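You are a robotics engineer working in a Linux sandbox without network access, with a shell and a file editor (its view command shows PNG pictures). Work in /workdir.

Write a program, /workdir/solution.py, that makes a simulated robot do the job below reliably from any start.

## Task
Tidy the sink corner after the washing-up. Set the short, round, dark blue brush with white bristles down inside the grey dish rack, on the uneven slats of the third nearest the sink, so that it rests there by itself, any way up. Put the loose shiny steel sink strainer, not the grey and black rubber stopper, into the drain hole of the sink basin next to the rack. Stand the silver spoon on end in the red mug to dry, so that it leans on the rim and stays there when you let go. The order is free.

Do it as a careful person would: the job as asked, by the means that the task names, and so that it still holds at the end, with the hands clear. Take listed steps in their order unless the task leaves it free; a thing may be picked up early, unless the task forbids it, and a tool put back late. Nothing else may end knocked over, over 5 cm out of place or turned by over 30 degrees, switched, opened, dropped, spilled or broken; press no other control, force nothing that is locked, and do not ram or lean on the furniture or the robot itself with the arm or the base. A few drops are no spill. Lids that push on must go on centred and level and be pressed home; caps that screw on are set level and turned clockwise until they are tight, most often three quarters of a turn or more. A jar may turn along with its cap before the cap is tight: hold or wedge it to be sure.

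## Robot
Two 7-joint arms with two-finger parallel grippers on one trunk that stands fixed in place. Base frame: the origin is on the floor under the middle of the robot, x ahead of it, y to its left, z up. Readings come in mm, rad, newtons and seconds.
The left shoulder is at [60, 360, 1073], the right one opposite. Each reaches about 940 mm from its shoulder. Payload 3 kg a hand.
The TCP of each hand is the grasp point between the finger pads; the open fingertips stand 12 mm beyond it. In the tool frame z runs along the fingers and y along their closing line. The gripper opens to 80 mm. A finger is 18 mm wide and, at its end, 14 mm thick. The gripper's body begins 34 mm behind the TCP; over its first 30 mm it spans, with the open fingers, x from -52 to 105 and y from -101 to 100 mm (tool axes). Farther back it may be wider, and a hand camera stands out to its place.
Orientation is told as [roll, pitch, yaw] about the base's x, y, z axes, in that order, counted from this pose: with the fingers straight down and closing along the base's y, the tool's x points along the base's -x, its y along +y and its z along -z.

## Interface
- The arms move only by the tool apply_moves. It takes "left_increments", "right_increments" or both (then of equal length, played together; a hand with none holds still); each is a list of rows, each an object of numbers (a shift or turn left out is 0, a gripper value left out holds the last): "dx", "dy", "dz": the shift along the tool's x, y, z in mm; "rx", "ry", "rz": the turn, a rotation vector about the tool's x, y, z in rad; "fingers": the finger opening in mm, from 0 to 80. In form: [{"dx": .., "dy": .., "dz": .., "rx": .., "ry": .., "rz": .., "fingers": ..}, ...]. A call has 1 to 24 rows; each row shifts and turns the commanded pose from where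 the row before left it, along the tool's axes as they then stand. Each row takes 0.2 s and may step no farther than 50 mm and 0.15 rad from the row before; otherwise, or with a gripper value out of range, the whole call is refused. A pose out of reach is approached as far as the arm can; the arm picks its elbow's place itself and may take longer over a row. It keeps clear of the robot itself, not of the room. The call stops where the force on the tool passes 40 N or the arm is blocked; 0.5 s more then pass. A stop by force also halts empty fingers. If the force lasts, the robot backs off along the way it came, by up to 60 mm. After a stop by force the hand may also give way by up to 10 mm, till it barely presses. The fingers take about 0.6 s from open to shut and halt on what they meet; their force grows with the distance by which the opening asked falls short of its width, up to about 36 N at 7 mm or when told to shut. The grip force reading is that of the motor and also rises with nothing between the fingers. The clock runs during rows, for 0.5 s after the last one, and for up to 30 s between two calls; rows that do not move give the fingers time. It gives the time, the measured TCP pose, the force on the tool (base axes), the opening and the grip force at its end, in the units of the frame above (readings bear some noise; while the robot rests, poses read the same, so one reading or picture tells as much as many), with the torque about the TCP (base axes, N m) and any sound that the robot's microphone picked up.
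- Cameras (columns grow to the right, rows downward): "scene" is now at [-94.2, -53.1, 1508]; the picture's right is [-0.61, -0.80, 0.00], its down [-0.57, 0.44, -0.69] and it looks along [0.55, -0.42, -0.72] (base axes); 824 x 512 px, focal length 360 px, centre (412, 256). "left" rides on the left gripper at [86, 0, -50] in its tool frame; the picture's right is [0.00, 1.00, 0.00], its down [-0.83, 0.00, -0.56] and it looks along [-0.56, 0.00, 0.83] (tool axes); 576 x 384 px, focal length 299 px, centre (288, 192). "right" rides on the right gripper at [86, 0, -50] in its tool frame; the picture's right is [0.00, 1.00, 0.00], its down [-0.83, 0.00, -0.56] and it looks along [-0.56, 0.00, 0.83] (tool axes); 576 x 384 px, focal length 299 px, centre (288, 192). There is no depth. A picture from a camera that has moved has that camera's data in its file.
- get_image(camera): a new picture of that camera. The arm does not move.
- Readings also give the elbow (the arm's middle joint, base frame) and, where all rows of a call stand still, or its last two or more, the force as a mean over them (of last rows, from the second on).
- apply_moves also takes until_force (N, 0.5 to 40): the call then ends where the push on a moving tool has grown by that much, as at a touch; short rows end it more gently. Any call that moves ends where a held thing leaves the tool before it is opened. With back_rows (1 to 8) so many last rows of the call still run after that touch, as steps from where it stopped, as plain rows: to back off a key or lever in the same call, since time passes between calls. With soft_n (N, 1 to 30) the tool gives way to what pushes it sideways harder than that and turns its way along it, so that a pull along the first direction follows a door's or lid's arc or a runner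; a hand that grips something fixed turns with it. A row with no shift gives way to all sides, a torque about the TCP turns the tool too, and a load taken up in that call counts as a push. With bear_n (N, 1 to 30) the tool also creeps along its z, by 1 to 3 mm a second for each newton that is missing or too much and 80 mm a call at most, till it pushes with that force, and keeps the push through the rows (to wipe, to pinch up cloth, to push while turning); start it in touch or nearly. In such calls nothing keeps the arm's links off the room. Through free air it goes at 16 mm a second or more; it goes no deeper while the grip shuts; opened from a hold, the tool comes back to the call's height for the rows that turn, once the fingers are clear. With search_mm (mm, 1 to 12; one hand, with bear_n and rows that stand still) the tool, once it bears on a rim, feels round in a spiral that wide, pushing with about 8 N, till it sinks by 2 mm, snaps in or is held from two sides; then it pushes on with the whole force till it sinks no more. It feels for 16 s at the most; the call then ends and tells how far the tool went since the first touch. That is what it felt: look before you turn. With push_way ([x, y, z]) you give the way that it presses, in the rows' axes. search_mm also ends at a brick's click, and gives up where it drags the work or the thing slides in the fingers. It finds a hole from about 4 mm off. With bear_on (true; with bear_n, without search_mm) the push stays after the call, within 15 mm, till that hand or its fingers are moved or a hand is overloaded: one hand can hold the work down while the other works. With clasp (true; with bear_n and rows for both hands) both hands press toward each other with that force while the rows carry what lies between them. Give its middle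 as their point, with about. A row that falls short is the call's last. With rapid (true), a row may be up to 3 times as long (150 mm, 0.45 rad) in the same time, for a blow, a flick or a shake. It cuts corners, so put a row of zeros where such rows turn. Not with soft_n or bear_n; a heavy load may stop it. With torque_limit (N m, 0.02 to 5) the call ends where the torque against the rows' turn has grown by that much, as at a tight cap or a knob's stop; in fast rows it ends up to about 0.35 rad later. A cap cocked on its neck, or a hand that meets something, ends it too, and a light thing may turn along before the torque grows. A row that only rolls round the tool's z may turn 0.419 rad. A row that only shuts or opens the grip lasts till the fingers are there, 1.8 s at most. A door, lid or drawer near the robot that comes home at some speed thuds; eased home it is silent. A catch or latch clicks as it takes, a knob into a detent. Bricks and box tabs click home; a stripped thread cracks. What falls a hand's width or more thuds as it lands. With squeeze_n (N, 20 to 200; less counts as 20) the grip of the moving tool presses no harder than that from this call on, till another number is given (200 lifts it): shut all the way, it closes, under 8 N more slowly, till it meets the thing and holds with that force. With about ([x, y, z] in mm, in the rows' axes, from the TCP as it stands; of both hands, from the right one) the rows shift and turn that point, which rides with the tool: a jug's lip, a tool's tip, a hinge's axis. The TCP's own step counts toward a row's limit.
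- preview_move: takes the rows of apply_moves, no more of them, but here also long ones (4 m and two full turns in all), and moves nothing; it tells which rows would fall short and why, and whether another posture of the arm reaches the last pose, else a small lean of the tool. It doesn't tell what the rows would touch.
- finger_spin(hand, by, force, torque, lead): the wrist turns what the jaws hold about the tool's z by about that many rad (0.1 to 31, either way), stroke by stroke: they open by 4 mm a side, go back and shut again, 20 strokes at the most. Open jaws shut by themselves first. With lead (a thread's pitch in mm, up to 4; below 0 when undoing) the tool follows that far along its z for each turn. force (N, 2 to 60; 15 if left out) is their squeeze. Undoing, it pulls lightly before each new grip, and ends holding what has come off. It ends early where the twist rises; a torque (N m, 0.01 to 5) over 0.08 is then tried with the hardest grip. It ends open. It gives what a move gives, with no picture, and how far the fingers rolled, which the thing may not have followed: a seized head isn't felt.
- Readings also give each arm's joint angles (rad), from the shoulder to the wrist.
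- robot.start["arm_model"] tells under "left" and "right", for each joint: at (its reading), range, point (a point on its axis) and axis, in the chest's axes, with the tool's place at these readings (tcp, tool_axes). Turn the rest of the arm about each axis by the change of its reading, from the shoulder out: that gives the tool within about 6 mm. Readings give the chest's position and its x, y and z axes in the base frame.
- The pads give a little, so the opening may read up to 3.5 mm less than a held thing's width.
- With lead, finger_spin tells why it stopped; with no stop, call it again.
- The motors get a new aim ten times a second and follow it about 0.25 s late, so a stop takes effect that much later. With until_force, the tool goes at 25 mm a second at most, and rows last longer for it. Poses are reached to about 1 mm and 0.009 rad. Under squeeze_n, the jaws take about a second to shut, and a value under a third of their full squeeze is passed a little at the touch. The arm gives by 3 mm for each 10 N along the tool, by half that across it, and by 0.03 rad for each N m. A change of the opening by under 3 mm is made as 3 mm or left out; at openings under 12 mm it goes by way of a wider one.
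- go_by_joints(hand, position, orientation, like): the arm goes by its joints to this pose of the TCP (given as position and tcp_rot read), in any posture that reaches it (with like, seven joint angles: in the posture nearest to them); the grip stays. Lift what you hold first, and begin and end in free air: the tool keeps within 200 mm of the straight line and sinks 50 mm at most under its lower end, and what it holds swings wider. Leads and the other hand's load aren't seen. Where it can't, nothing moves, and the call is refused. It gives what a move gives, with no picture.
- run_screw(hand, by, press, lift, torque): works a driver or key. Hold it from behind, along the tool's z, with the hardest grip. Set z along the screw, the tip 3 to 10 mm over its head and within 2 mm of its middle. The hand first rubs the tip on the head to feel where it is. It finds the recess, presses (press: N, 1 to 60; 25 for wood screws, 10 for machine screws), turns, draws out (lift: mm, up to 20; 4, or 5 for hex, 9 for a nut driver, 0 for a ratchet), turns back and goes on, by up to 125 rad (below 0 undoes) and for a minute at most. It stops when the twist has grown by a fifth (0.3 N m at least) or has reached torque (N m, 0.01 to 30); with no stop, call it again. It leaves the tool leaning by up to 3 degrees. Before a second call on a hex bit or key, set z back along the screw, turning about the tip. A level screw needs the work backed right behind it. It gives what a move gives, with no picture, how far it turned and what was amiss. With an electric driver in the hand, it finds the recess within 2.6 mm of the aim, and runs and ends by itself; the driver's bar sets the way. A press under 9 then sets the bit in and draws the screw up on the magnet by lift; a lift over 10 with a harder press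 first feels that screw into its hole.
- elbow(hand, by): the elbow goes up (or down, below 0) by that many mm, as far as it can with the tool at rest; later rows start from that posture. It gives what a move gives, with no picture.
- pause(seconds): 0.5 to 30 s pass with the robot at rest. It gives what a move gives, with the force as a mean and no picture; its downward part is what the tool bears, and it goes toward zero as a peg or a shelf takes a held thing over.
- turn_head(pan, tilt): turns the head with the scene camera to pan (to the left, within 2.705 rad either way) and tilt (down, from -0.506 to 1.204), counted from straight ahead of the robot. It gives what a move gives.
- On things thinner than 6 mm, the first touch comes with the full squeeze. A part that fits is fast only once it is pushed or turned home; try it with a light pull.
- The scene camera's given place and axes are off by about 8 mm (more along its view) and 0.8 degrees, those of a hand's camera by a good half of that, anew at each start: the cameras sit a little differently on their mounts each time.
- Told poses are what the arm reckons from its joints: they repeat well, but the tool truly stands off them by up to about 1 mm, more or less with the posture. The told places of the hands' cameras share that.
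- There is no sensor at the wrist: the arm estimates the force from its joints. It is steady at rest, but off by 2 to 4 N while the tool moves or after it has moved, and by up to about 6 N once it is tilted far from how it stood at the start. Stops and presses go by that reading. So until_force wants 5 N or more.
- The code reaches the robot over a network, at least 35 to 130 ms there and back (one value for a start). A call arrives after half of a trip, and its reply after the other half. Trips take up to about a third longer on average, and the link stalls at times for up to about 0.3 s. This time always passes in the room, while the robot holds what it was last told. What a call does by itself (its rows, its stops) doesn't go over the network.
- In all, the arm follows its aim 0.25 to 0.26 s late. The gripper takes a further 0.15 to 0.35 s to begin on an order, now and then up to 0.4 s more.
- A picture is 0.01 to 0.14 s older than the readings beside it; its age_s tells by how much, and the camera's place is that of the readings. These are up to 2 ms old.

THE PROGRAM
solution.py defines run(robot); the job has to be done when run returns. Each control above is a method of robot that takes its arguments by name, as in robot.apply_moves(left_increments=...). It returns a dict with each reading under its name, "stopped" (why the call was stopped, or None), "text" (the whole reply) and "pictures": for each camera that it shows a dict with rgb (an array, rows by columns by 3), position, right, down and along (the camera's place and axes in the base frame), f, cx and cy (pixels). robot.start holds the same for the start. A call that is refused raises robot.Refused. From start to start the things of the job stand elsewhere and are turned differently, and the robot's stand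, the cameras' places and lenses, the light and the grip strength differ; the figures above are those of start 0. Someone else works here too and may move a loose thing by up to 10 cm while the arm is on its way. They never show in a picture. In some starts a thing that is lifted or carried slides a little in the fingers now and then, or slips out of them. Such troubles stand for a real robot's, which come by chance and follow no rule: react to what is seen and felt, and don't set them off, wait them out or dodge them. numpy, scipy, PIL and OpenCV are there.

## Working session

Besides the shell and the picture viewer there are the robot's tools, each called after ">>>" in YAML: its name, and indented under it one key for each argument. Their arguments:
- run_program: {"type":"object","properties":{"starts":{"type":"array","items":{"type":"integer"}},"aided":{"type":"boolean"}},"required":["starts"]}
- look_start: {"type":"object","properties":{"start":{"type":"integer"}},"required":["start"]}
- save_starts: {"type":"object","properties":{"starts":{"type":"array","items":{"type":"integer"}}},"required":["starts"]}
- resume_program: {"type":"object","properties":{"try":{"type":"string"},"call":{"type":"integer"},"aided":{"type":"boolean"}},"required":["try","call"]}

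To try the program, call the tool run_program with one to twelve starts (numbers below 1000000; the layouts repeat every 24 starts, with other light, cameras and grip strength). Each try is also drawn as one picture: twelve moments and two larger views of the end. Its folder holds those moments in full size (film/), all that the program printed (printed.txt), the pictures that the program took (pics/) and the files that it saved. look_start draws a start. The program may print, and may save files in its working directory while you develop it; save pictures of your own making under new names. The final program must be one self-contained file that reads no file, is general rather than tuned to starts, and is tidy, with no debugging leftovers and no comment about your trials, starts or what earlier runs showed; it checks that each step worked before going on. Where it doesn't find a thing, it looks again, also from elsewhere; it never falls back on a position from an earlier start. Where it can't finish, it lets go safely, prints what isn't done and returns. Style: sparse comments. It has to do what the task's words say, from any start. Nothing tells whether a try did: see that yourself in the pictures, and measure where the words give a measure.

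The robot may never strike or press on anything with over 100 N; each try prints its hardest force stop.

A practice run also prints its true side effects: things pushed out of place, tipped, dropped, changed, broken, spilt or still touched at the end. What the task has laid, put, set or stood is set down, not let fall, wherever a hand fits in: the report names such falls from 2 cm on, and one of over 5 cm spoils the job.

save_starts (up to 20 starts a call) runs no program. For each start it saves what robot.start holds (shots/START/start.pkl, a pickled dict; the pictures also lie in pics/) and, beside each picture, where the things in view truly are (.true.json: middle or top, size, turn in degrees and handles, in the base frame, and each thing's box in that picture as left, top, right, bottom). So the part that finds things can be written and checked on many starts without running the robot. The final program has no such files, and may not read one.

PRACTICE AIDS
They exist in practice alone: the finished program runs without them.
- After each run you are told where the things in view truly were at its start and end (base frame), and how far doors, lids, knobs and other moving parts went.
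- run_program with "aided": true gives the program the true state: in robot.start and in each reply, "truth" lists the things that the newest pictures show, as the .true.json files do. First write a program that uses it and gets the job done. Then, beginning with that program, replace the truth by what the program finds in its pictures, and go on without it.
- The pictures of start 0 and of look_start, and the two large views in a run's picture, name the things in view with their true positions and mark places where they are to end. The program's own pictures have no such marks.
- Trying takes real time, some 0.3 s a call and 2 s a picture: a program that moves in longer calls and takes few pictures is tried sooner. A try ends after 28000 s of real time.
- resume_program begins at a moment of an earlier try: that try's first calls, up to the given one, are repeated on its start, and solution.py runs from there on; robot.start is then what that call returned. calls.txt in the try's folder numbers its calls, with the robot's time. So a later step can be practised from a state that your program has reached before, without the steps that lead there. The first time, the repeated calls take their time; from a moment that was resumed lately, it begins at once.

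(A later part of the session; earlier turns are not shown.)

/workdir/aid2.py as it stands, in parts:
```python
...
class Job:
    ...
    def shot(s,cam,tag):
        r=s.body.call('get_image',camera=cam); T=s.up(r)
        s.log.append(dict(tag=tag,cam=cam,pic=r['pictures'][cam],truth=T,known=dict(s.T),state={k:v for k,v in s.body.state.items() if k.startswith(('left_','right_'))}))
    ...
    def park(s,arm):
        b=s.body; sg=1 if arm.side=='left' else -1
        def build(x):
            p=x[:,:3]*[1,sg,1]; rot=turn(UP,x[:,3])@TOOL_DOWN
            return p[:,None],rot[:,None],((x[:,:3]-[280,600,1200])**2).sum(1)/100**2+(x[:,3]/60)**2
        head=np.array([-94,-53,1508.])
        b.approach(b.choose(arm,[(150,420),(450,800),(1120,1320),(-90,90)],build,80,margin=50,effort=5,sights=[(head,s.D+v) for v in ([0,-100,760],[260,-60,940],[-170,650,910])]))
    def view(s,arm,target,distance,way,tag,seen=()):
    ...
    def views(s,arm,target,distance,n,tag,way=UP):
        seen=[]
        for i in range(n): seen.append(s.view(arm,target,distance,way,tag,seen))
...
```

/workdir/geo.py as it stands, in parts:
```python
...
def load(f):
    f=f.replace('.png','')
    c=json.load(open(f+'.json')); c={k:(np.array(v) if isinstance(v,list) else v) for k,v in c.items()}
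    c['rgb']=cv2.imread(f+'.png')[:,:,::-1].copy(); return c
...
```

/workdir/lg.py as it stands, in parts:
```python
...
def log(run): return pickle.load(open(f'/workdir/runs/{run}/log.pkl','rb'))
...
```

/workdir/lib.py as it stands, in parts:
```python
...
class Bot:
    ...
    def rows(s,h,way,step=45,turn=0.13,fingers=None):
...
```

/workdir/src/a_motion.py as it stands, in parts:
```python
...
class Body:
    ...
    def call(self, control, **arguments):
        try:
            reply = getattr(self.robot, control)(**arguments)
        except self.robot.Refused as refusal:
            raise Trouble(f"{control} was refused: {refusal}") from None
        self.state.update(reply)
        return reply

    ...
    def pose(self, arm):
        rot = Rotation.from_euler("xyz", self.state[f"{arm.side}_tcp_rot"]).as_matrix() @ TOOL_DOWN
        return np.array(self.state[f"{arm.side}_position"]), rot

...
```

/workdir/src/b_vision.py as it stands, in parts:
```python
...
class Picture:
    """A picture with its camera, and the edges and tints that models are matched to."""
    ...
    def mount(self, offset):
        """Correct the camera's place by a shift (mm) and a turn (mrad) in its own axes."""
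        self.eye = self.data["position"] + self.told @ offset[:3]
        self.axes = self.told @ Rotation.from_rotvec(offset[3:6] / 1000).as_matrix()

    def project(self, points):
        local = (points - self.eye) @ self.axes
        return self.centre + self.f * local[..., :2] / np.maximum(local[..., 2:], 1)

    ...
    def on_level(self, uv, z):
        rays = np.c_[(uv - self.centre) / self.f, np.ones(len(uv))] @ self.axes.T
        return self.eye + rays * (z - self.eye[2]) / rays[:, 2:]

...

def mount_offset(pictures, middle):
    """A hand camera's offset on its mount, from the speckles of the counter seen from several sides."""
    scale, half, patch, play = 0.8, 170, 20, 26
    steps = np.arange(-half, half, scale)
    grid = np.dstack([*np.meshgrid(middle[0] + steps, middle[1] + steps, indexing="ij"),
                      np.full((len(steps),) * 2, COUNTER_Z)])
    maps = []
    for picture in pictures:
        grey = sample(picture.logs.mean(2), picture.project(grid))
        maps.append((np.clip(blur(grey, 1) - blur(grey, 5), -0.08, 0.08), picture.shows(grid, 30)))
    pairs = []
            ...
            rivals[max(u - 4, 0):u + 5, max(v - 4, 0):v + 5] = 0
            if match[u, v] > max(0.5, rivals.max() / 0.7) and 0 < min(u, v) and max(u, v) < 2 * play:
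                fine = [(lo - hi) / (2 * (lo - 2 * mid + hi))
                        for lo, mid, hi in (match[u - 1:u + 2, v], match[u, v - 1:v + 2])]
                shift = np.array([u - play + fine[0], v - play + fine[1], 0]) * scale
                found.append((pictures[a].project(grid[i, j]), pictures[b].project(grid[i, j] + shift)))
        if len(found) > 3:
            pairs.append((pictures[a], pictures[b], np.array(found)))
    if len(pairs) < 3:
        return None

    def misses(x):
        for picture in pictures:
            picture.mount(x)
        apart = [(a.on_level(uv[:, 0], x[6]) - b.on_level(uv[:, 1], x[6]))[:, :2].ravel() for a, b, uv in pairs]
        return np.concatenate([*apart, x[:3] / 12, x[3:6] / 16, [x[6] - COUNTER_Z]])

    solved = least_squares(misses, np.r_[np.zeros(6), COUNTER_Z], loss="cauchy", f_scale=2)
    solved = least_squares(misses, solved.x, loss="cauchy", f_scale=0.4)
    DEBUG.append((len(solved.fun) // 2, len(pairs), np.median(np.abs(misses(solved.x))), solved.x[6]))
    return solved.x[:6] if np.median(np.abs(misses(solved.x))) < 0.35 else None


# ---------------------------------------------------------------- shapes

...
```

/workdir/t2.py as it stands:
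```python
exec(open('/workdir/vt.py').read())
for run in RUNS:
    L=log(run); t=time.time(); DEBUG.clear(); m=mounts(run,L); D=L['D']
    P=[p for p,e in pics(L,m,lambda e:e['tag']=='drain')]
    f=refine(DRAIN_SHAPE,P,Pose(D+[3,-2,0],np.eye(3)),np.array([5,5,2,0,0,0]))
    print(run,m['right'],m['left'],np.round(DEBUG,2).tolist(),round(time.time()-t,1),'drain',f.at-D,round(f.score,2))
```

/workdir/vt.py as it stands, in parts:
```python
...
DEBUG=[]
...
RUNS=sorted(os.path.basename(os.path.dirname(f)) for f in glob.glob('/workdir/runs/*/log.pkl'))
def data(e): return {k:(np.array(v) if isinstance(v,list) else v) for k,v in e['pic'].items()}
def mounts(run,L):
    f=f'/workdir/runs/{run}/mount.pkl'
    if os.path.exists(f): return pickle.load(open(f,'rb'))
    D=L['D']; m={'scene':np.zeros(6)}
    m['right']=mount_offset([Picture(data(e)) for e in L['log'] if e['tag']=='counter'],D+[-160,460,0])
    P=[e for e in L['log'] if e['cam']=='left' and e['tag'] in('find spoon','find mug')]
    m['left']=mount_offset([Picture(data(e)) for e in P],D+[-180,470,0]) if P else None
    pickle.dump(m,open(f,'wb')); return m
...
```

```bash
cd /workdir && cat src/c_job.py && cat src/things_aid.py && cat aid2.py
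```

```text
# ---------------------------------------------------------------- grasps and set-downs

def chain(p, rot, first, second, lengths):
    """Poses that back away from p, by two lengths along first and two more along second."""
    a, b, c, d = lengths
    steps = [0 * first, a * first, b * first, b * first + c * second, b * first + (c + d) * second]
    return np.stack([p + step for step in steps], 1), np.repeat(rot[:, None], 5, 1)


ESCAPE = [(-1, 1), (-1, 1), (-0.5, 1)]


def brush_grasp(body, arm, brush):
    """Across the waist, from whatever side is free."""
    axis = brush.rot[:, 2]
    top = across(UP + [1e-3, 0, 0], axis)

    def build(x):
        roll, lean, flip, skew, short, lift = x.T[:6]
        back = apply(turn(axis, roll), top)
        closing = np.cross(axis, back)
        along = -apply(turn(closing, lean), back)
        rot = turn(back, skew) @ tool_frame(along, closing * np.sign(flip)[:, None])
        p = brush.at - 10 * axis + back * short[:, None]
        first = across(-rot[:, :, 2] + UP * lift[:, None], rot[:, :, 1])
        slant = angle(along, -UP) if abs(axis[2]) > 0.7 else lean
        cost = (slant / 18) ** 2 + (skew / 6) ** 2 + (short / 3) ** 2
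        return *chain(p, rot, first, unit(first + x[:, 6:]), (15, 45, 25, 25)), cost

    span, lean = (180, 75) if abs(axis[2]) > 0.7 else (55, 50)
    bounds = [(-span, span), (-lean, lean), (-1, 1), (-12, 12), (0, 6), (0, 1), *ESCAPE]
    return body.choose(arm, bounds, build, BRUSH.opening, ignore=[BRUSH], touch=9, effort=10)


def brush_set_down(body, arm, held):
    """On its side in the middle of the third of the rack nearest the sink."""
    level = aim(held.rot[:, 2], [0, -1, 0])

    def build(x):
        yaw, roll, dx, dy = x.T
        rot = turn(UP, yaw) @ turn([0, 1, 0], roll) @ level
        middle = body.room.rack + np.stack([dx, dy - 98, 0 * dx + SLATS_Z + 29.5], 1)
        cost = (np.sin(np.radians(yaw)) / 0.35) ** 2 + (dx / 60) ** 2 + (dy / 10) ** 2
        cost += (angle(rot[:, :, 2], -UP) / 20) ** 2
        return *chain(middle - apply(rot, held.at), rot, UP, UP, (20, 50, 30, 30)), cost

    bounds = [(-180, 180), (-180, 180), (-80, 60), (-15, 15)]
    return body.choose(arm, bounds, build, BRUSH.opening, touch=5, effort=9)


def strainer_grasp(body, arm, strainer):
    """By the knob, as nearly along the strainer's axis as the room allows."""
    axis = strainer.rot[:, 2]

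    def build(x):
        off, about, lift = x.T[:3]
        closing = apply(turn(axis, about), strainer.rot[:, 0])
        back = apply(turn(closing, off), axis)
        short = 2 + 0.15 * np.maximum(np.abs(off) - 55, 0)
        aside = 2 * np.sin(np.radians(off))
        p = strainer.at + 23.5 * axis + back * short[:, None] + np.cross(back, closing) * aside[:, None]
        first = unit(back + axis * lift[:, None])
        cost = (np.maximum(np.abs(off) - 45, 0) / 5) ** 2 + np.abs(off) / 10
        return *chain(p, tool_frame(-back, closing), first, unit(first + x[:, 3:]), (10, 32, 28, 28)), cost

    bounds = [(-76, 76), (-180, 180), (0, 0.6), *ESCAPE]
    return body.choose(arm, bounds, build, STRAINER.opening, ignore=[STRAINER], touch=12, effort=14, margin=10)


def strainer_set_down(body, arm, held, seat):
    """Upright and down to its seat, or else leaning in the drain so that it can be taken anew."""
    level = aim(held.rot[:, 2], UP)
    hinge = unit(np.cross(-level[:, 2], UP) + [1e-9, 0, 0])
    off = angle(-level[:, 2], UP)

    def build(x):
        yaw, tilt = x.T[:2]
        rot = turn(UP, yaw) @ turn(hinge, tilt) @ level
        p = body.room.drain + UP * (SEATED_Z if seat else LEANING_Z) - apply(rot, held.at)
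        cost = np.zeros(len(x)) if seat else ((tilt - 20) / 6) ** 2
        return *chain(p, rot, UP, unit(UP + x[:, 2:] @ np.eye(2, 3)), (20, 50, 35, 35)), cost

    bounds = [(-180, 180), (0, 0 if seat else off), (-0.6, 0.6), (-0.6, 0.6)]
    return body.choose(arm, bounds, build, STRAINER.opening, touch=30, effort=9, margin=8)


def spoon_grasp(body, arm, spoon, flip):
    """By the edges of the handle, the fingers pointing toward the bowl."""
    ahead = unit(flat(spoon.rot[:, 0]))
    floor = body.room.support(spoon.at)

    def build(x):
        place, tilt, roll = x.T
        side = apply(turn(ahead, roll), np.cross(UP, ahead))
        along = apply(turn(side, -tilt), np.cross(side, ahead))
        rot = tool_frame(along, side * flip)
        low = np.abs(rot[:, 2]) @ [9, SPOON.opening / 2 + 10, 12]
        p = flat(spoon.at + ahead * place[:, None] - 8 * along) + UP * (floor + low + 1)[:, None]
        cost = ((place + 32) / 6) ** 2 + ((tilt - 32) / 9) ** 2 + (roll / 4) ** 2
        return *chain(p, rot, UP, UP, (15, 50, 30, 30)), cost

    bounds = [(-42, -18), (0, 42), (-15, 15)]
    return body.choose(arm, bounds, build, SPOON.opening, ignore=[SPOON], touch=9, effort=7, margin=8)


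def spoon_set_down(body, arm, held, mug):
    """Bowl down at one side of the mug's floor, the handle just short of the rim across from it."""
    def build(x):
        yaw, spin, lean = x.T
        out, up = heading(yaw), heading(yaw, lean)
        face = apply(turn(up, spin), across(-out, up))
        rot = np.stack([-up, np.cross(up, face), face], -1) @ held.rot.T
        tip = flat(mug.at) - 14 * out + UP * (MUG_FLOOR_Z + 1)
        p = tip - apply(rot, held.at + held.rot @ SPOON_TIP)
        cost = ((lean - 22) / 5) ** 2 + (np.sin(np.radians(spin)) / 0.6) ** 2 + (spin / 130) ** 2
        return *chain(p, rot, up, UP, (20, 60, 35, 35)), cost

    return body.choose(arm, [(-180, 180), (-180, 180), (10, 22)], build, SPOON.opening, effort=8)
Pose = namedtuple("Pose", "at rot")
SEATED_Z=735.; LEANING_Z=755.; SPOON_TIP=np.array([94.5,0,3])
class Thing:
    def __init__(s,name,drums,balls,opening,widths): s.name,s.drums,s.balls,s.opening,s.widths=name,drums,np.array(balls,float),opening,widths
    def solids(s,p): return [(p.at+p.rot@m,p.rot@a,r,h) for m,a,r,h in s.drums]
BRUSH=Thing('palm brush',[((0,0,-5),UP,31,50)],[(0,0,s,32) for s in (-28,0,22)],74,(50,64))
STRAINER=Thing('basket strainer',[((0,0,8),UP,40,15),((0,0,0),UP,8,28)],[(0,0,8,41),(0,0,-22,8)],28,(10,19))
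SPOON=Thing('spoon',[((0,0,0),(1,0,0),10,95),((64,0,0),UP,30,8)],[(s,0,0,r) for s,r in ((-88,10),(-60,8),(0,10),(30,12),(55,21),(75,21))],24,(4,14))
MUG=Thing('mug',[((0,0,0),UP,40,48),((56,0,5),(0,1,0),30,8)],[],0,None)
import sys,pickle,time
for f in ('a_motion','things_aid','c_job'): exec(open(f'/workdir/src/{f}.py').read())
np.set_printoptions(suppress=True,precision=1,linewidth=150)
class Job:
    def __init__(s,robot):
        s.body=b=Body(robot); s.T={}; s.log=[]; s.poses={}; s.up(robot.start); s.R,s.L=b.arms['right'],b.arms['left']
        b.room=Room(s.T['basket drain hole_top']['top']); s.D=b.room.drain
    def up(s,r):
        T={t['name']+('' if 'centre' in t else '_top'):t for t in r['truth']}; s.T.update(T); return T
    def shot(s,cam,tag):
        r=s.body.call('get_image',camera=cam); T=s.up(r)
        s.log.append(dict(tag=tag,cam=cam,pic=r['pictures'][cam],truth=T,known=dict(s.T),state={k:v for k,v in s.body.state.items() if k.startswith(('left_','right_'))}))
    def true(s,th):
        t=s.T[th.name]; C=np.array(t['centre'])
        if th is BRUSH:
            a=heading(t['yaw']-90) if 60<t['tilt']<120 else UP*(-1 if t['tilt']<60 else 1)
            bt=s.T.get('brush soap button')
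            if bt and 40<np.linalg.norm(C-bt['centre'])<55: a=unit(C-bt['centre'])
            elif 60<t['tilt']<120 and a[1]>0: a=heading(t['yaw']+90)
            return Pose(C,aim(UP,a))
        if th is STRAINER: return Pose(C,aim(UP,unit(np.array(t['handles'][0])-C)))
        if th is MUG: return Pose(C-18.5*heading(t['yaw']),turn(UP,t['yaw']))
        return Pose(C,turn(UP,t['yaw'])@turn([1,0,0],180. if t['tilt']>150 else 0.))
    def note(s,th):
        s.poses[th]=p=s.true(th); s.body.room.things[th]=th.solids(p); return p
    def park(s,arm):
        b=s.body; sg=1 if arm.side=='left' else -1
        def build(x):
            p=x[:,:3]*[1,sg,1]; rot=turn(UP,x[:,3])@TOOL_DOWN
            return p[:,None],rot[:,None],((x[:,:3]-[280,600,1200])**2).sum(1)/100**2+(x[:,3]/60)**2
        head=np.array([-94,-53,1508.])
        b.approach(b.choose(arm,[(150,420),(450,800),(1120,1320),(-90,90)],build,80,margin=50,effort=5,sights=[(head,s.D+v) for v in ([0,-100,760],[260,-60,940],[-170,650,910])]))
    def view(s,arm,target,distance,way,tag,seen=()):
        b=s.body
        def build(x):
            yaw,tilt,roll,far=x.T; back=heading(yaw,tilt)
            rot=turn(back,roll)@aim(CAMERA_ALONG,-back); eye=target+back*far[:,None]
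            line=target+back[:,None]*(far[:,None]*np.linspace(.3,1,6))[...,None]
            cost=(angle(back,way)/22)**2+((far-distance)/25)**2+(np.maximum(25-b.room.gap(line).min(1),0)/6)**2
            for o in seen: cost+=(np.maximum(40-angle(back,o),0)/7)**2
            return (eye-rot@CAMERA_AT)[:,None],rot[:,None],cost
        pl=b.choose(arm,[(-180,180),(0,65),(-180,180),(distance*.8,distance*1.5)],build,80,margin=30,stay=1.2)
        if not pl: print('no view',tag); return UP
        b.approach(pl); s.shot(arm.side,tag); return heading(*pl.x[:2])
    def views(s,arm,target,distance,n,tag,way=UP):
        seen=[]
        for i in range(n): seen.append(s.view(arm,target,distance,way,tag,seen))
    def locate(s,th,arm):
        s.body.grip(arm,80)
        for k in range(3):
            p=s.note(th); s.views(arm,p.at,190 if th is not SPOON else 240,2,'find '+th.name,unit(UP+(p.rot[:,2] if th is STRAINER else 0)))
            q=s.note(th)
            if np.linalg.norm(p.at-q.at)<20: return q
            print('MOVED in locate',th.name,p.at-s.D,q.at-s.D,s.body.state['t'])
    def check(s,th,arm,tag):
        s.shot(arm.side,tag+' '+th.name); p=s.true(th)
        if np.linalg.norm(p.at-s.poses[th].at)>3:
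            print('MOVED',tag,th.name,s.poses[th].at-s.D,p.at-s.D,s.T[th.name]['yaw'],s.T[th.name]['tilt'],s.body.state['t']); raise Trouble('moved')
    def held(s,th,arm,tag,old=None):
        s.shot(arm.side,tag+' '+th.name); p,R=s.body.pose(arm); t=s.true(th); h=Pose(R.T@(t.at-p),R.T@t.rot)
        if th is SPOON and old: h=Pose(h.at,old.rot)
        if old and (np.linalg.norm(h.at-old.at)>2.5 or angle(h.rot[:,2],old.rot[:,2])>5): print('SLID',tag,th.name,old.at,h.at,angle(h.rot[:,2],old.rot[:,2]).round(),s.body.width(arm),s.body.state['t'])
        if not th.widths[0]<s.body.width(arm)<th.widths[1]: raise Trouble(f'lost {s.body.width(arm)}')
        arm.load=np.c_[h.at+th.balls[:,:3]@h.rot.T,th.balls[:,3]]; return h
    def pick(s,th,pl):
        b=s.body; arm=pl.arm; pl.cost>15 and print('pick',th.name,arm.side,pl.x[:4],round(pl.gap,1),round(pl.cost,1))
        b.grip(arm,th.opening); b.approach(pl); s.check(th,arm,'outer')
        try:
            b.move(arm,pl.poses[3:1:-1],step=15); s.check(th,arm,'near')
            goal=pl.poses[0] if th is not SPOON else (pl.poses[0][0]-5*UP,pl.poses[0][1])
            hit=b.move(arm,[pl.poses[1],goal],step=4,touch=6)
            if hit and np.linalg.norm(b.pose(arm)[0]-pl.poses[0][0])>3: print('touch',b.pose(arm)[0]-pl.poses[0][0])
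            if th is SPOON: b.shift(arm,UP*1)
            b.grip(arm,0,squeeze_n=40); h=s.held(th,arm,'grip'); del b.room.things[th]
            b.shift(arm,UP*12,step=10); b.move(arm,pl.poses[2:],step=15)
        except Trouble:
            b.grip(arm,th.opening); arm.load=np.zeros((0,4)); b.move(arm,pl.poses[2:],step=15); raise
        return s.held(th,arm,'lifted',h)
    def put(s,th,arm,h,planner):
        b=s.body
        for k in range(3):
            pl=planner(h); pl.cost>8 and print('put',th.name,pl.x[:4],round(pl.gap,1),round(pl.cost,1)); b.approach(pl); m=s.poses[MUG].at
            if th is SPOON: s.shot('scene','over mug'); s.note(MUG)
            h2=s.held(th,arm,'over',h); same=np.linalg.norm(h2.at-h.at)<2.5 and np.linalg.norm(m-s.poses[MUG].at)<3; h=h2
            if same: break
            print('again',m-s.D,s.poses[MUG].at-s.D)
        b.move(arm,pl.poses[3:1:-1],step=15); s.held(th,arm,'low',h)
        p,rot=pl.poses[0]; hit=b.move(arm,[pl.poses[1],(p+8*unit(p-pl.poses[1][0]),rot)],step=4,touch=6); np.linalg.norm(b.pose(arm)[0]-p)>3 and print('down',hit,b.pose(arm)[0]-p)
        b.grip(arm,th.opening); arm.load=np.zeros((0,4)); s.shot(arm.side,'let go '+th.name); s.note(th)
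        if th is SPOON: p,rot=b.pose(arm); b.shift(arm,-rot[:,2]*30); b.shift(arm,UP*30)
        else: b.move(arm,pl.poses[1:])
        s.shot(arm.side,'left '+th.name); t=s.T[th.name]; print('result',np.array(t['centre'])-s.D,t['tilt']); s.note(th)
    def brush(s):
        p=s.locate(BRUSH,s.R)
        if np.abs(p.at-s.D-[110,363,970]).max()<70: return True
        h=s.pick(BRUSH,brush_grasp(s.body,s.R,p)); s.put(BRUSH,s.R,h,lambda h:brush_set_down(s.body,s.R,h))
    def strainer(s):
        p=s.locate(STRAINER,s.R)
        if p.at[2]<740: return True
        h=s.pick(STRAINER,strainer_grasp(s.body,s.R,p))
        s.put(STRAINER,s.R,h,lambda h:strainer_set_down(s.body,s.R,h,angle(h.rot[:,2],-UP)<25))
    def spoon(s):
        b=s.body; p=s.note(SPOON)
        if p.at[2]>980: s.views(s.L,p.at,240,2,'done spoon'); return True
        s.park(s.R); p=s.locate(SPOON,s.L); s.note(MUG); s.views(s.L,s.poses[MUG].at,220,2,'find mug'); m=s.note(MUG); p=s.note(SPOON); s.park(s.L)
        opts=[]
        for arm in (s.L,s.R):
            for flip in (1,-1):
                g=spoon_grasp(b,arm,p,flip)
                if not g: continue
                at,R=g.poses[0]; d=spoon_set_down(b,arm,Pose(R.T@(p.at-at),R.T@p.rot),m)
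                if d: opts.append((g.cost+d.cost,g))
        g=min(opts,key=lambda o:o[0])[1]
        h=s.pick(SPOON,g); s.put(SPOON,g.arm,h,lambda h:spoon_set_down(b,g.arm,h,s.poses[MUG]))
        if g.arm is s.R: s.park(s.R)
def run(robot):
    j=Job(robot); b=j.body
    try:
        for th in (BRUSH,STRAINER,SPOON,MUG):
            if th.name in j.T: j.note(th)
        j.park(j.L); j.park(j.R)
        for v in ([0,0,850],[-100,400,910]):
            w=j.D+v-[-94,-53,1508]; b.call('turn_head',pan=float(np.arctan2(w[1],w[0])),tilt=float(np.arctan2(-w[2],np.hypot(*w[:2])))); j.shot('scene','survey')
        for th in (SPOON,MUG):
            if th.name in j.T: j.note(th)
        j.views(j.R,j.D+[-160,460,910],300,3,'counter')
        j.views(j.R,j.D+[0,0,750],230,2,'drain')
        j.views(j.R,j.D+[220,0,930],340,2,'back')
        for th in (BRUSH,STRAINER,SPOON,MUG): j.note(th)
        for step in (j.brush,j.strainer,j.spoon):
            for k in range(5):
                try:
                    if step(): break
                except Trouble as e:
                    print('TROUBLE',step.__name__,str(e)[:150],b.state['t'])
                    for arm in (j.R,j.L):
                        if len(arm.load): arm.load=np.zeros((0,4)); j.shot(arm.side,'lost'); j.shot('scene','lost'); print({k:(np.array(j.T[k]['centre'])-j.D,j.T[k]['tilt']) for k in ('palm brush','basket strainer','spoon')})
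        j.park(j.L); j.shot('scene','end')
    finally:
        pickle.dump(dict(log=j.log,D=j.D),open('log.pkl','wb'))
```

```bash
cd /workdir && cat lg.py && sed -i "s#^RUNS=.*#RUNS=sorted(r for r in (os.path.basename(os.path.dirname(f)) for f in glob.glob('/workdir/runs/*/log.pkl')) if '014'<=r<'017')#" vt.py && time python t2.py
```

```text
import pickle,numpy as np,cv2,sys
def log(run): return pickle.load(open(f'/workdir/runs/{run}/log.pkl','rb'))
def tile(items,cols=4,scale=.75,out='/tmp/a.png'):
    ims=[]
    for im,txt,flip in items:
        im=np.ascontiguousarray(im[::-1,::-1,::-1] if flip else im[:,:,::-1]); im=cv2.resize(im,(int(576*scale),int(384*scale)),interpolation=cv2.INTER_AREA)
        cv2.putText(im,txt,(4,14),0,.45,(0,255,0),1); ims.append(im)
    while len(ims)%cols: ims.append(ims[0]*0)
    cv2.imwrite(out,np.vstack([np.hstack(ims[i:i+cols]) for i in range(0,len(ims),cols)]))
def pick(run,*words):
    return [(np.asarray(e['pic']['rgb']),f"{run[4:]} {i} {e['tag']} w{e['state'].get(e['cam']+'_gripper_width','')}",e['cam']!='scene') for i,e in enumerate(log(run)['log']) if any(w in e['tag'] for w in words)]
014_start0 [  2.2  -2.3 -28.5   7.8   2.5  -1.2] [ 6.4  0.2 -2.9  8.7 -1.8  9. ] [[257.0, 3.0, 0.13, 908.5], [441.0, 6.0, 0.1, 906.23]] 0.5 drain [0.9 1.9 2.4] 0.45
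014_start5 [-1.   2.5 -9.   5.4  6.3  5.5] None [[385.0, 3.0, 0.06, 908.54]] 0.3 drain [-4.6 -1.1  2.3] 0.49
015_start1 [ 2.4  0.6 31.2  6.5 -0.4 -4.7] [-0.4  1.4 -4.3  7.4  2.7 -5.3] [[240.0, 3.0, 0.12, 909.27], [474.0, 6.0, 0.08, 910.08]] 0.5 drain [ 0.8 -0.4 -2.3] 0.31
015_start14 [ -2.   -1.2  80.4   0.1   2.4 -12.1] None [[334.0, 3.0, 0.16, 909.5]] 0.3 drain [ 7.  -2.6 -0.7] 0.07
015_start2 [ -0.7  -3.9 152.9   1.1   9.1 -22.2] [-0.2 -1.8 -1.2  3.8 -2.1 -1.2] [[377.0, 3.0, 0.21, 909.51], [1405.0, 28.0, 0.18, 909.35]] 0.9 drain [-0.4 -2.2 -3.4] 0.08
015_start23 [ 1.   0.  95.8 -1.2 11.3 -6. ] None [[343.0, 3.0, 0.13, 908.68], [1905.0, 28.0, 0.41, 906.73]] 1.0 drain [  7.7 -19.    2.3] 0.11
015_start3 [  1.4   1.5  80.2  12.3   6.2 -10. ] [-2.2  1.6  2.8 -2.1  0.6  1.4] [[358.0, 3.0, 0.16, 909.48], [363.0, 6.0, 0.09, 910.36]] 0.5 drain [11.  -4.   0.8] 0.07
015_start5 [-0.5  4.5 58.4 10.7  8.   1.4] [ -2.6  -0.3 -14.3  -0.3   2.   -0.1] [[362.0, 3.0, 0.12, 911.14], [152.0, 5.0, 0.07, 909.9]] 0.4 drain [ -4.7 -10.8  -2.3] 0.15
015_start6 [-1.  -2.  15.2  1.7 -1.5 18.7] [-1.3  0.1 -6.5  8.9  1.3 -6.3] [[194.0, 3.0, 0.08, 909.62], [246.0, 6.0, 0.13, 907.89]] 0.5 drain [-0.4 -2.9 -2.2] 0.37
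015_start9 [ -0.7  -2.  -64.7   1.8   0.5  -3.9] [ 3.6 -3.7  2.8  0.7 -8.9  4.2] [[335.0, 3.0, 0.13, 909.34], [1249.0, 28.0, 0.13, 909.25]] 0.8 drain [ 0.7 -0.4 -3. ] 0.45
real	0m6.261s
user	0m6.657s
sys	0m0.339s
```

```bash
cd /workdir && python - <<'E'
import re
s=open('src/b_vision.py').read()
s=s.replace("""        apart = [(a.on_level(uv[:, 0], x[6]) - b.on_level(uv[:, 1], x[6]))[:, :2].ravel() for a, b, uv in pairs]
        return np.concatenate([*apart, x[:3] / 12, x[3:6] / 16, [x[6] - COUNTER_Z]])

    solved = least_squares(misses, np.r_[np.zeros(6), COUNTER_Z], loss="cauchy", f_scale=2)
    solved = least_squares(misses, solved.x, loss="cauchy", f_scale=0.4)
    DEBUG.append((len(solved.fun) // 2, len(pairs), np.median(np.abs(misses(solved.x))), solved.x[6]))
    return solved.x[:6] if np.median(np.abs(misses(solved.x))) < 0.35 else None
""","""        apart = [(b.project(a.on_level(uv[:, 0], COUNTER_Z)) - uv[:, 1]).ravel() for a, b, uv in pairs]
        return np.concatenate([*apart, x / [12, 12, 12, 20, 20, 20]])

    solved = least_squares(misses, np.zeros(6), loss="cauchy", f_scale=2)
    solved = least_squares(misses, solved.x, loss="cauchy", f_scale=0.4)
    DEBUG.append((len(solved.fun) // 2, len(pairs), np.median(np.abs(misses(solved.x)))))
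    return solved.x if np.median(np.abs(misses(solved.x))) < 0.35 else None
""")
open('src/b_vision.py','w').write(s)
E
rm runs/*/mount.pkl; python t2.py
```

```text
014_start0 [ 1.1 -2.1 -2.4  6.7  4.6 -3. ] [ 6.1  3.4 -4.2 10.8 -2.1  9.3] [[257.0, 3.0, 0.2], [441.0, 6.0, 0.15]] 0.5 drain [-0.   1.1  1.4] 0.58
014_start5 None None [[385.0, 3.0, 0.41]] 0.2 drain [-3.   0.6 -0.8] 0.51
015_start1 [ 2.9  1.4 16.1  7.2 -1.2 -9.3] [-0.4  1.4 -4.3  7.5  2.7 -5.2] [[240.0, 3.0, 0.13], [474.0, 6.0, 0.09]] 0.4 drain [-2.5 -0.   1.2] 0.39
015_start14 [ -1.7  -0.4  71.1   2.3   1.8 -16.4] None [[334.0, 3.0, 0.19]] 0.2 drain [ 14.  -13.2   1.3] 0.11
015_start2 [  -3.7   -8.  -220.6    1.7    3.7   -8.1] [-0.1 -1.7 -2.   3.7 -2.1 -0.1] [[377.0, 3.0, 0.26], [1405.0, 28.0, 0.21]] 0.8 drain [ 12.4 -17.7  -1.2] 0.23
015_start23 [   1.5    5.6 -234.7    1.1   13.5   -4.8] None [[343.0, 3.0, 0.22], [1905.0, 28.0, 0.53]] 0.9 drain [-14.7  -6.6   0.4] 0.22
015_start3 [ 2.6  1.7 65.6 11.2  2.2 -8.7] [-2.   1.3  3.  -2.5 -0.1  1.5] [[358.0, 3.0, 0.27], [363.0, 6.0, 0.11]] 0.4 drain [ -4.6 -14.8  -2.7] 0.11
015_start5 [-0.7  3.7 23.7  8.1  6.8  0. ] [ -2.6  -0.1 -14.3  -0.1   1.9   0. ] [[362.0, 3.0, 0.14], [152.0, 5.0, 0.09]] 0.4 drain [ 2.5  2.7 -6. ] 0.38
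015_start6 [-0.8 -1.4 11.4  3.2 -2.  13.4] [ 0.1  0.3 -7.8  8.   1.5 -3.1] [[194.0, 3.0, 0.11], [246.0, 6.0, 0.27]] 0.4 drain [ 6.8 -3.3 -6.8] 0.44
015_start9 [  -1.1   -1.  -115.5    3.     1.4   -7.7] [ 3.6 -3.2  2.1  0.5 -9.2  6.3] [[335.0, 3.0, 0.11], [1249.0, 28.0, 0.15]] 0.8 drain [0.5 1.2 7.7] 0.43
```

```bash
cd /workdir && cat > t3.py <<'E'
exec(open('/workdir/vt.py').read())
src=open('/workdir/src/b_vision.py').read()
i=src.index('def mount_offset'); j=src.index('    if len(pairs) < 3')
exec(src[i:j].replace('mount_offset','get_pairs')+'    return pairs\n')
def solve(pictures,pairs,sp=.5,sr=1.5,freez=False):
    n=len(pictures)
    prior=np.r_[[4.5]*3,[8]*3,([sp]*3+[sr]*3)*n,3 if freez else .01]
    def misses(x,soft):
        o=(x*prior)[:-1].reshape(-1,6)
        for p,d in zip(pictures,o[1:]): p.mount(o[0]+d)
        r=np.concatenate([(b.project(a.on_level(uv[:,0],COUNTER_Z+(x*prior)[-1]))-uv[:,1]).ravel() for a,b,uv in pairs])
        return np.r_[np.sign(r)*np.sqrt(np.log1p((r/soft)**2)),x]
    s=least_squares(misses,np.zeros(len(prior)),args=(3,)); s=least_squares(misses,s.x,args=(.4,))
    C=np.linalg.inv(s.jac.T@s.jac); sd=np.sqrt(np.diag(C))*prior
    return (s.x*prior),sd,np.median(np.abs(s.fun[:-len(prior)]))*.4
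for run in RUNS:
    L=log(run); D=L['D']
    for cam,tags,mid in (('right',('counter',),[-160,460,0]),('left',('find spoon','find mug'),[-180,470,0])):
        P=[Picture(data(e)) for e in L['log'] if e['cam']==cam and e['tag'] in tags][:4]
        if len(P)<3: continue
        pr=get_pairs(P,D+mid); x,sd,r=solve(P,pr); xz,sz,_=solve(P,pr,freez=True)
        print(run,cam,x[:6],'sd',sd[:6],'res',round(r,2),'nuis',np.abs(x[6:-1].reshape(-1,6)).max(0),'z',xz[-1].round(1),sz[-1].round(1))
E
python t3.py
```

```text
014_start0 right [ 1.5 -1.5  0.1  8.3  3.2 -1.6] sd [0.5 0.5 4.5 1.6 1.4 3.2] res 0.06 nuis [0.2 0.1 0.2 0.4 0.  0.4] z -0.6 1.8
014_start0 left [ 5.1  2.6 -4.2  8.7  0.1  7.9] sd [0.6 0.7 0.9 1.2 1.1 2.5] res 0.07 nuis [0.1 0.1 0.1 0.6 0.6 0.6] z -0.8 2.4
014_start5 right [-1.2  2.8  0.2  5.   6.6  5.2] sd [0.7 0.6 4.5 1.2 1.3 2.1] res 0.05 nuis [0.4 0.2 0.1 0.4 0.2 0.5] z -1.2 0.9
015_start1 right [ 3.3  0.9  0.   4.8 -2.1  0.4] sd [0.8 0.7 4.5 1.5 1.4 2.9] res 0.06 nuis [0.2 0.1 0.1 0.6 0.1 0. ] z -0.5 1.1
015_start1 left [-0.2  1.2 -4.4  6.7  3.4 -3.4] sd [0.7 0.6 1.2 1.  1.1 2.2] res 0.08 nuis [0.1 0.2 0.3 0.6 0.4 0.2] z -0.6 1.4
015_start14 right [-0.7 -0.9 -0.   0.1 -3.1 -5.1] sd [0.7 0.7 4.5 1.3 1.4 2.6] res 0.05 nuis [0.2 0.2 0.3 0.5 1.1 1.1] z 0.3 1.3
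015_start2 right [-0.7 -5.1 -0.1  1.   3.5  2. ] sd [0.7 0.6 4.5 1.4 1.4 2.4] res 0.04 nuis [0.3 0.2 0.2 2.1 0.7 1. ] z -0.0 1.0
015_start2 left [-0.6 -2.2 -2.2  1.1 -1.4  0.3] sd [0.6 0.7 0.8 1.2 1.3 2.2] res 0.05 nuis [0.1 0.1 0.2 0.5 0.7 0.3] z -0.4 1.3
015_start23 right [ 1.6  1.7  0.2 -0.2 10.6  1.8] sd [0.7 0.6 4.5 1.4 1.7 2.9] res 0.05 nuis [0.3 0.2 0.4 0.5 0.8 1.7] z -1.3 1.1
015_start23 left [-0.8  0.9 14.4 -3.1  9.   6.9] sd [0.6 0.7 0.8 1.  1.1 2.3] res 0.05 nuis [0.3 0.1 0.3 2.9 2.6 1.8] z -0.5 1.4
015_start3 right [ 3.6  1.   0.   6.4 -0.7  5. ] sd [0.6 0.6 4.5 1.5 1.3 2.6] res 0.03 nuis [0.2 0.1 0.2 0.9 0.7 0.5] z -0.5 1.1
015_start3 left [-2.2  2.2  3.1  0.8  0.1  1.6] sd [0.4 0.4 0.6 1.1 1.1 2.3] res 0.04 nuis [0.1 0.1 0.2 1.5 1.3 0.9] z -0.2 1.6
015_start5 right [-0.7  3.2 -0.1  5.4  6.7  4.3] sd [0.6 0.5 4.5 1.2 1.3 2.1] res 0.05 nuis [0.1 0.2 0.1 0.2 0.7 0.6] z -0.6 2.6
015_start5 left [ -1.8  -0.4 -13.7  -1.   -2.2   0.1] sd [0.7 0.7 0.8 1.5 1.8 2.4] res 0.06 nuis [0.  0.2 0.1 0.5 0.4 0.1] z -0.8 1.6
015_start6 right [-0.8 -1.9 -0.4  2.2 -2.  12.6] sd [0.8 0.7 4.4 1.8 1.7 3.7] res 0.05 nuis [0.2 0.1 0.2 0.2 0.4 0.9] z -0.5 1.2
015_start6 left [ 0.1  0.7 -7.   8.2  0.9 -2.7] sd [0.7 0.8 1.7 1.5 1.2 2.9] res 0.07 nuis [0.3 0.1 0.2 0.3 0.3 1.1] z -1.4 1.3
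015_start9 right [ 0.  -2.  -0.2 -0.1 -0.1 -3.3] sd [0.8 0.7 4.5 1.4 1.4 2.5] res 0.05 nuis [0.1 0.4 0.1 0.3 0.5 0.9] z -0.9 1.0
015_start9 left [ 3.  -3.1  2.2  1.3 -6.9  5.1] sd [0.6 0.6 0.9 1.1 1.2 2.3] res 0.06 nuis [0.1 0.1 0.1 0.4 0.7 0.4] z -0.1 1.0
```

```bash
cd /workdir && python - <<'E'
s=open('src/b_vision.py').read()
i=s.index('    def misses(x):'); j=s.index('# ---------------------------------------------------------------- shapes')
s=s[:i]+'''    play = np.array([[4.5, 4.5, 8, 8, 8, 8]] + [[0.5, 0.5, 0.5, 1.5, 1.5, 1.5]] * len(pictures))

    def misses(x, soft):
        offsets = x.reshape(-1, 6) * play
        for picture, own in zip(pictures, offsets[1:]):
            picture.mount(offsets[0] + own)
        apart = np.concatenate([b.project(a.on_level(uv[:, 0], COUNTER_Z)) - uv[:, 1] for a, b, uv in pairs]).ravel()
        return np.r_[x, np.sign(apart) * np.sqrt(np.log1p((apart / soft) ** 2))]

    rough = least_squares(misses, np.zeros(play.size), args=(3,))
    fine = least_squares(misses, rough.x, args=(0.4,))
    doubt = np.sqrt(np.diag(np.linalg.inv(fine.jac.T @ fine.jac)))[:3] * play[0, :3]
    DEBUG.append((len(fine.fun) // 2, *doubt, np.median(np.abs(fine.fun))))
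    return fine.x[:6] * play[0] if doubt.max() < 1.6 and np.median(np.abs(fine.fun)) < 0.5 else None


'''+s[j:]
s=s.replace("scale, half, patch, play = 0.8, 170, 20, 26","scale, half, patch, slack = 0.8, 190, 20, 26")
i=s.index('def mount_offset'); j=s.index('    if len(pairs) < 3')
s=s[:i]+s[i:j].replace('play','slack')+s[j:]
open('src/b_vision.py','w').write(s)
s=open('aid2.py').read()
s=s.replace("        j.views(j.R,j.D+[-160,460,910],300,3,'counter')\n","""        for arm in (j.L,j.R):
            seen=[]
            for y,far in ((400,300),(490,210),(570,300)): seen.append(j.view(arm,j.D+[-170,y,910],far,UP,'counter',seen))
            if arm is j.L: j.park(arm)
        j.views(j.R,j.D+[105,420,960],330,1,'rack')
""")
s=s.replace("        j.park(j.L); j.park(j.R)\n","""        rows={}
        for arm in (j.L,j.R):
            p,rot=b.pose(arm); sg=1 if arm is j.L else -1
            a=np.array([300,p[1],1250.]); c=np.array([280,sg*600,1220.])
            rows[arm.side+'_increments']=[dict(zip(('dx','dy','dz'),(rot.T@d/n).tolist())) for d,n in ((a-p,9),(c-a,15)) for _ in range(n)]
        r=b.call('apply_moves',**rows); print(r['stopped'],b.pose(j.L)[0],b.pose(j.R)[0])
        j.shot('scene','first')
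""")
s=s.replace("        for v in ([0,0,850],[-100,400,910]):\n","        for pan in (-.9,-.5,-.1): b.call('turn_head',pan=pan,tilt=.7); j.shot('scene','pan')\n        for v in ([0,0,850],[-100,400,910]):\n")
open('aid2.py','w').write(s)
E
python - <<'E'
import pickle,numpy as np
for i in range(24):
    s=pickle.load(open(f'/workdir/shots/{i}/start.pkl','rb')); print(i,np.round(s['left_position']),np.round(s['right_position']),s['head pan, tilt'],end=' | ' if i%2==0 else '\n')
E
```

```text
0 [ 485.  -18. 1261.] [ 364. -463. 1205.] [-0.649, 0.805] | 1 [ 484.  -36. 1219.] [ 347. -410. 1232.] [-0.127, 0.785]
2 [ 561.  187. 1232.] [ 453. -173. 1206.] [-0.03, 0.696] | 3 [ 484.  -21. 1182.] [ 363. -529. 1240.] [-0.229, 0.794]
4 [ 580.  123. 1215.] [ 505. -281. 1181.] [0.108, 0.728] | 5 [ 641.  156. 1147.] [ 554. -361. 1227.] [-0.096, 0.62]
6 [ 591.   -3. 1219.] [ 416. -501. 1213.] [0.07, 0.885] | 7 [ 477.   89. 1248.] [ 554. -339. 1247.] [0.023, 0.843]
8 [ 477.  -88. 1182.] [ 314. -444. 1203.] [-0.639, 0.78] | 9 [ 666.   66. 1186.] [ 412. -399. 1184.] [-0.22, 0.826]
10 [ 476.  -96. 1232.] [ 358. -480. 1154.] [-0.503, 0.846] | 11 [ 515.   23. 1208.] [ 469. -504. 1200.] [-0.234, 0.85]
12 [ 566.  -24. 1257.] [ 455. -478. 1231.] [-0.333, 0.85] | 13 [ 485.   -5. 1227.] [ 354. -486. 1260.] [-0.253, 0.817]
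14 [ 334.   33. 1134.] [ 524. -441. 1226.] [0.222, 0.625] | 15 [ 481.  -63. 1191.] [ 384. -512. 1196.] [-0.37, 0.864]
16 [ 559.   72. 1219.] [ 431. -371. 1239.] [0.141, 0.787] | 17 [ 473.  105. 1234.] [ 490. -433. 1162.] [-0.07, 0.628]
18 [ 507.   88. 1164.] [ 495. -423. 1222.] [-0.222, 0.827] | 19 [ 476.  -95. 1196.] [ 428. -489. 1227.] [-0.497, 0.754]
20 [ 618.  124. 1246.] [ 398. -278. 1164.] [0.145, 0.906] | 21 [ 333.   41. 1170.] [ 506. -437. 1216.] [-0.255, 0.876]
22 [ 565.  -12. 1220.] [ 398. -570. 1181.] [-0.222, 0.709] | 23 [ 491.  218. 1128.] [ 592. -216. 1231.] [0.18, 0.717]
```

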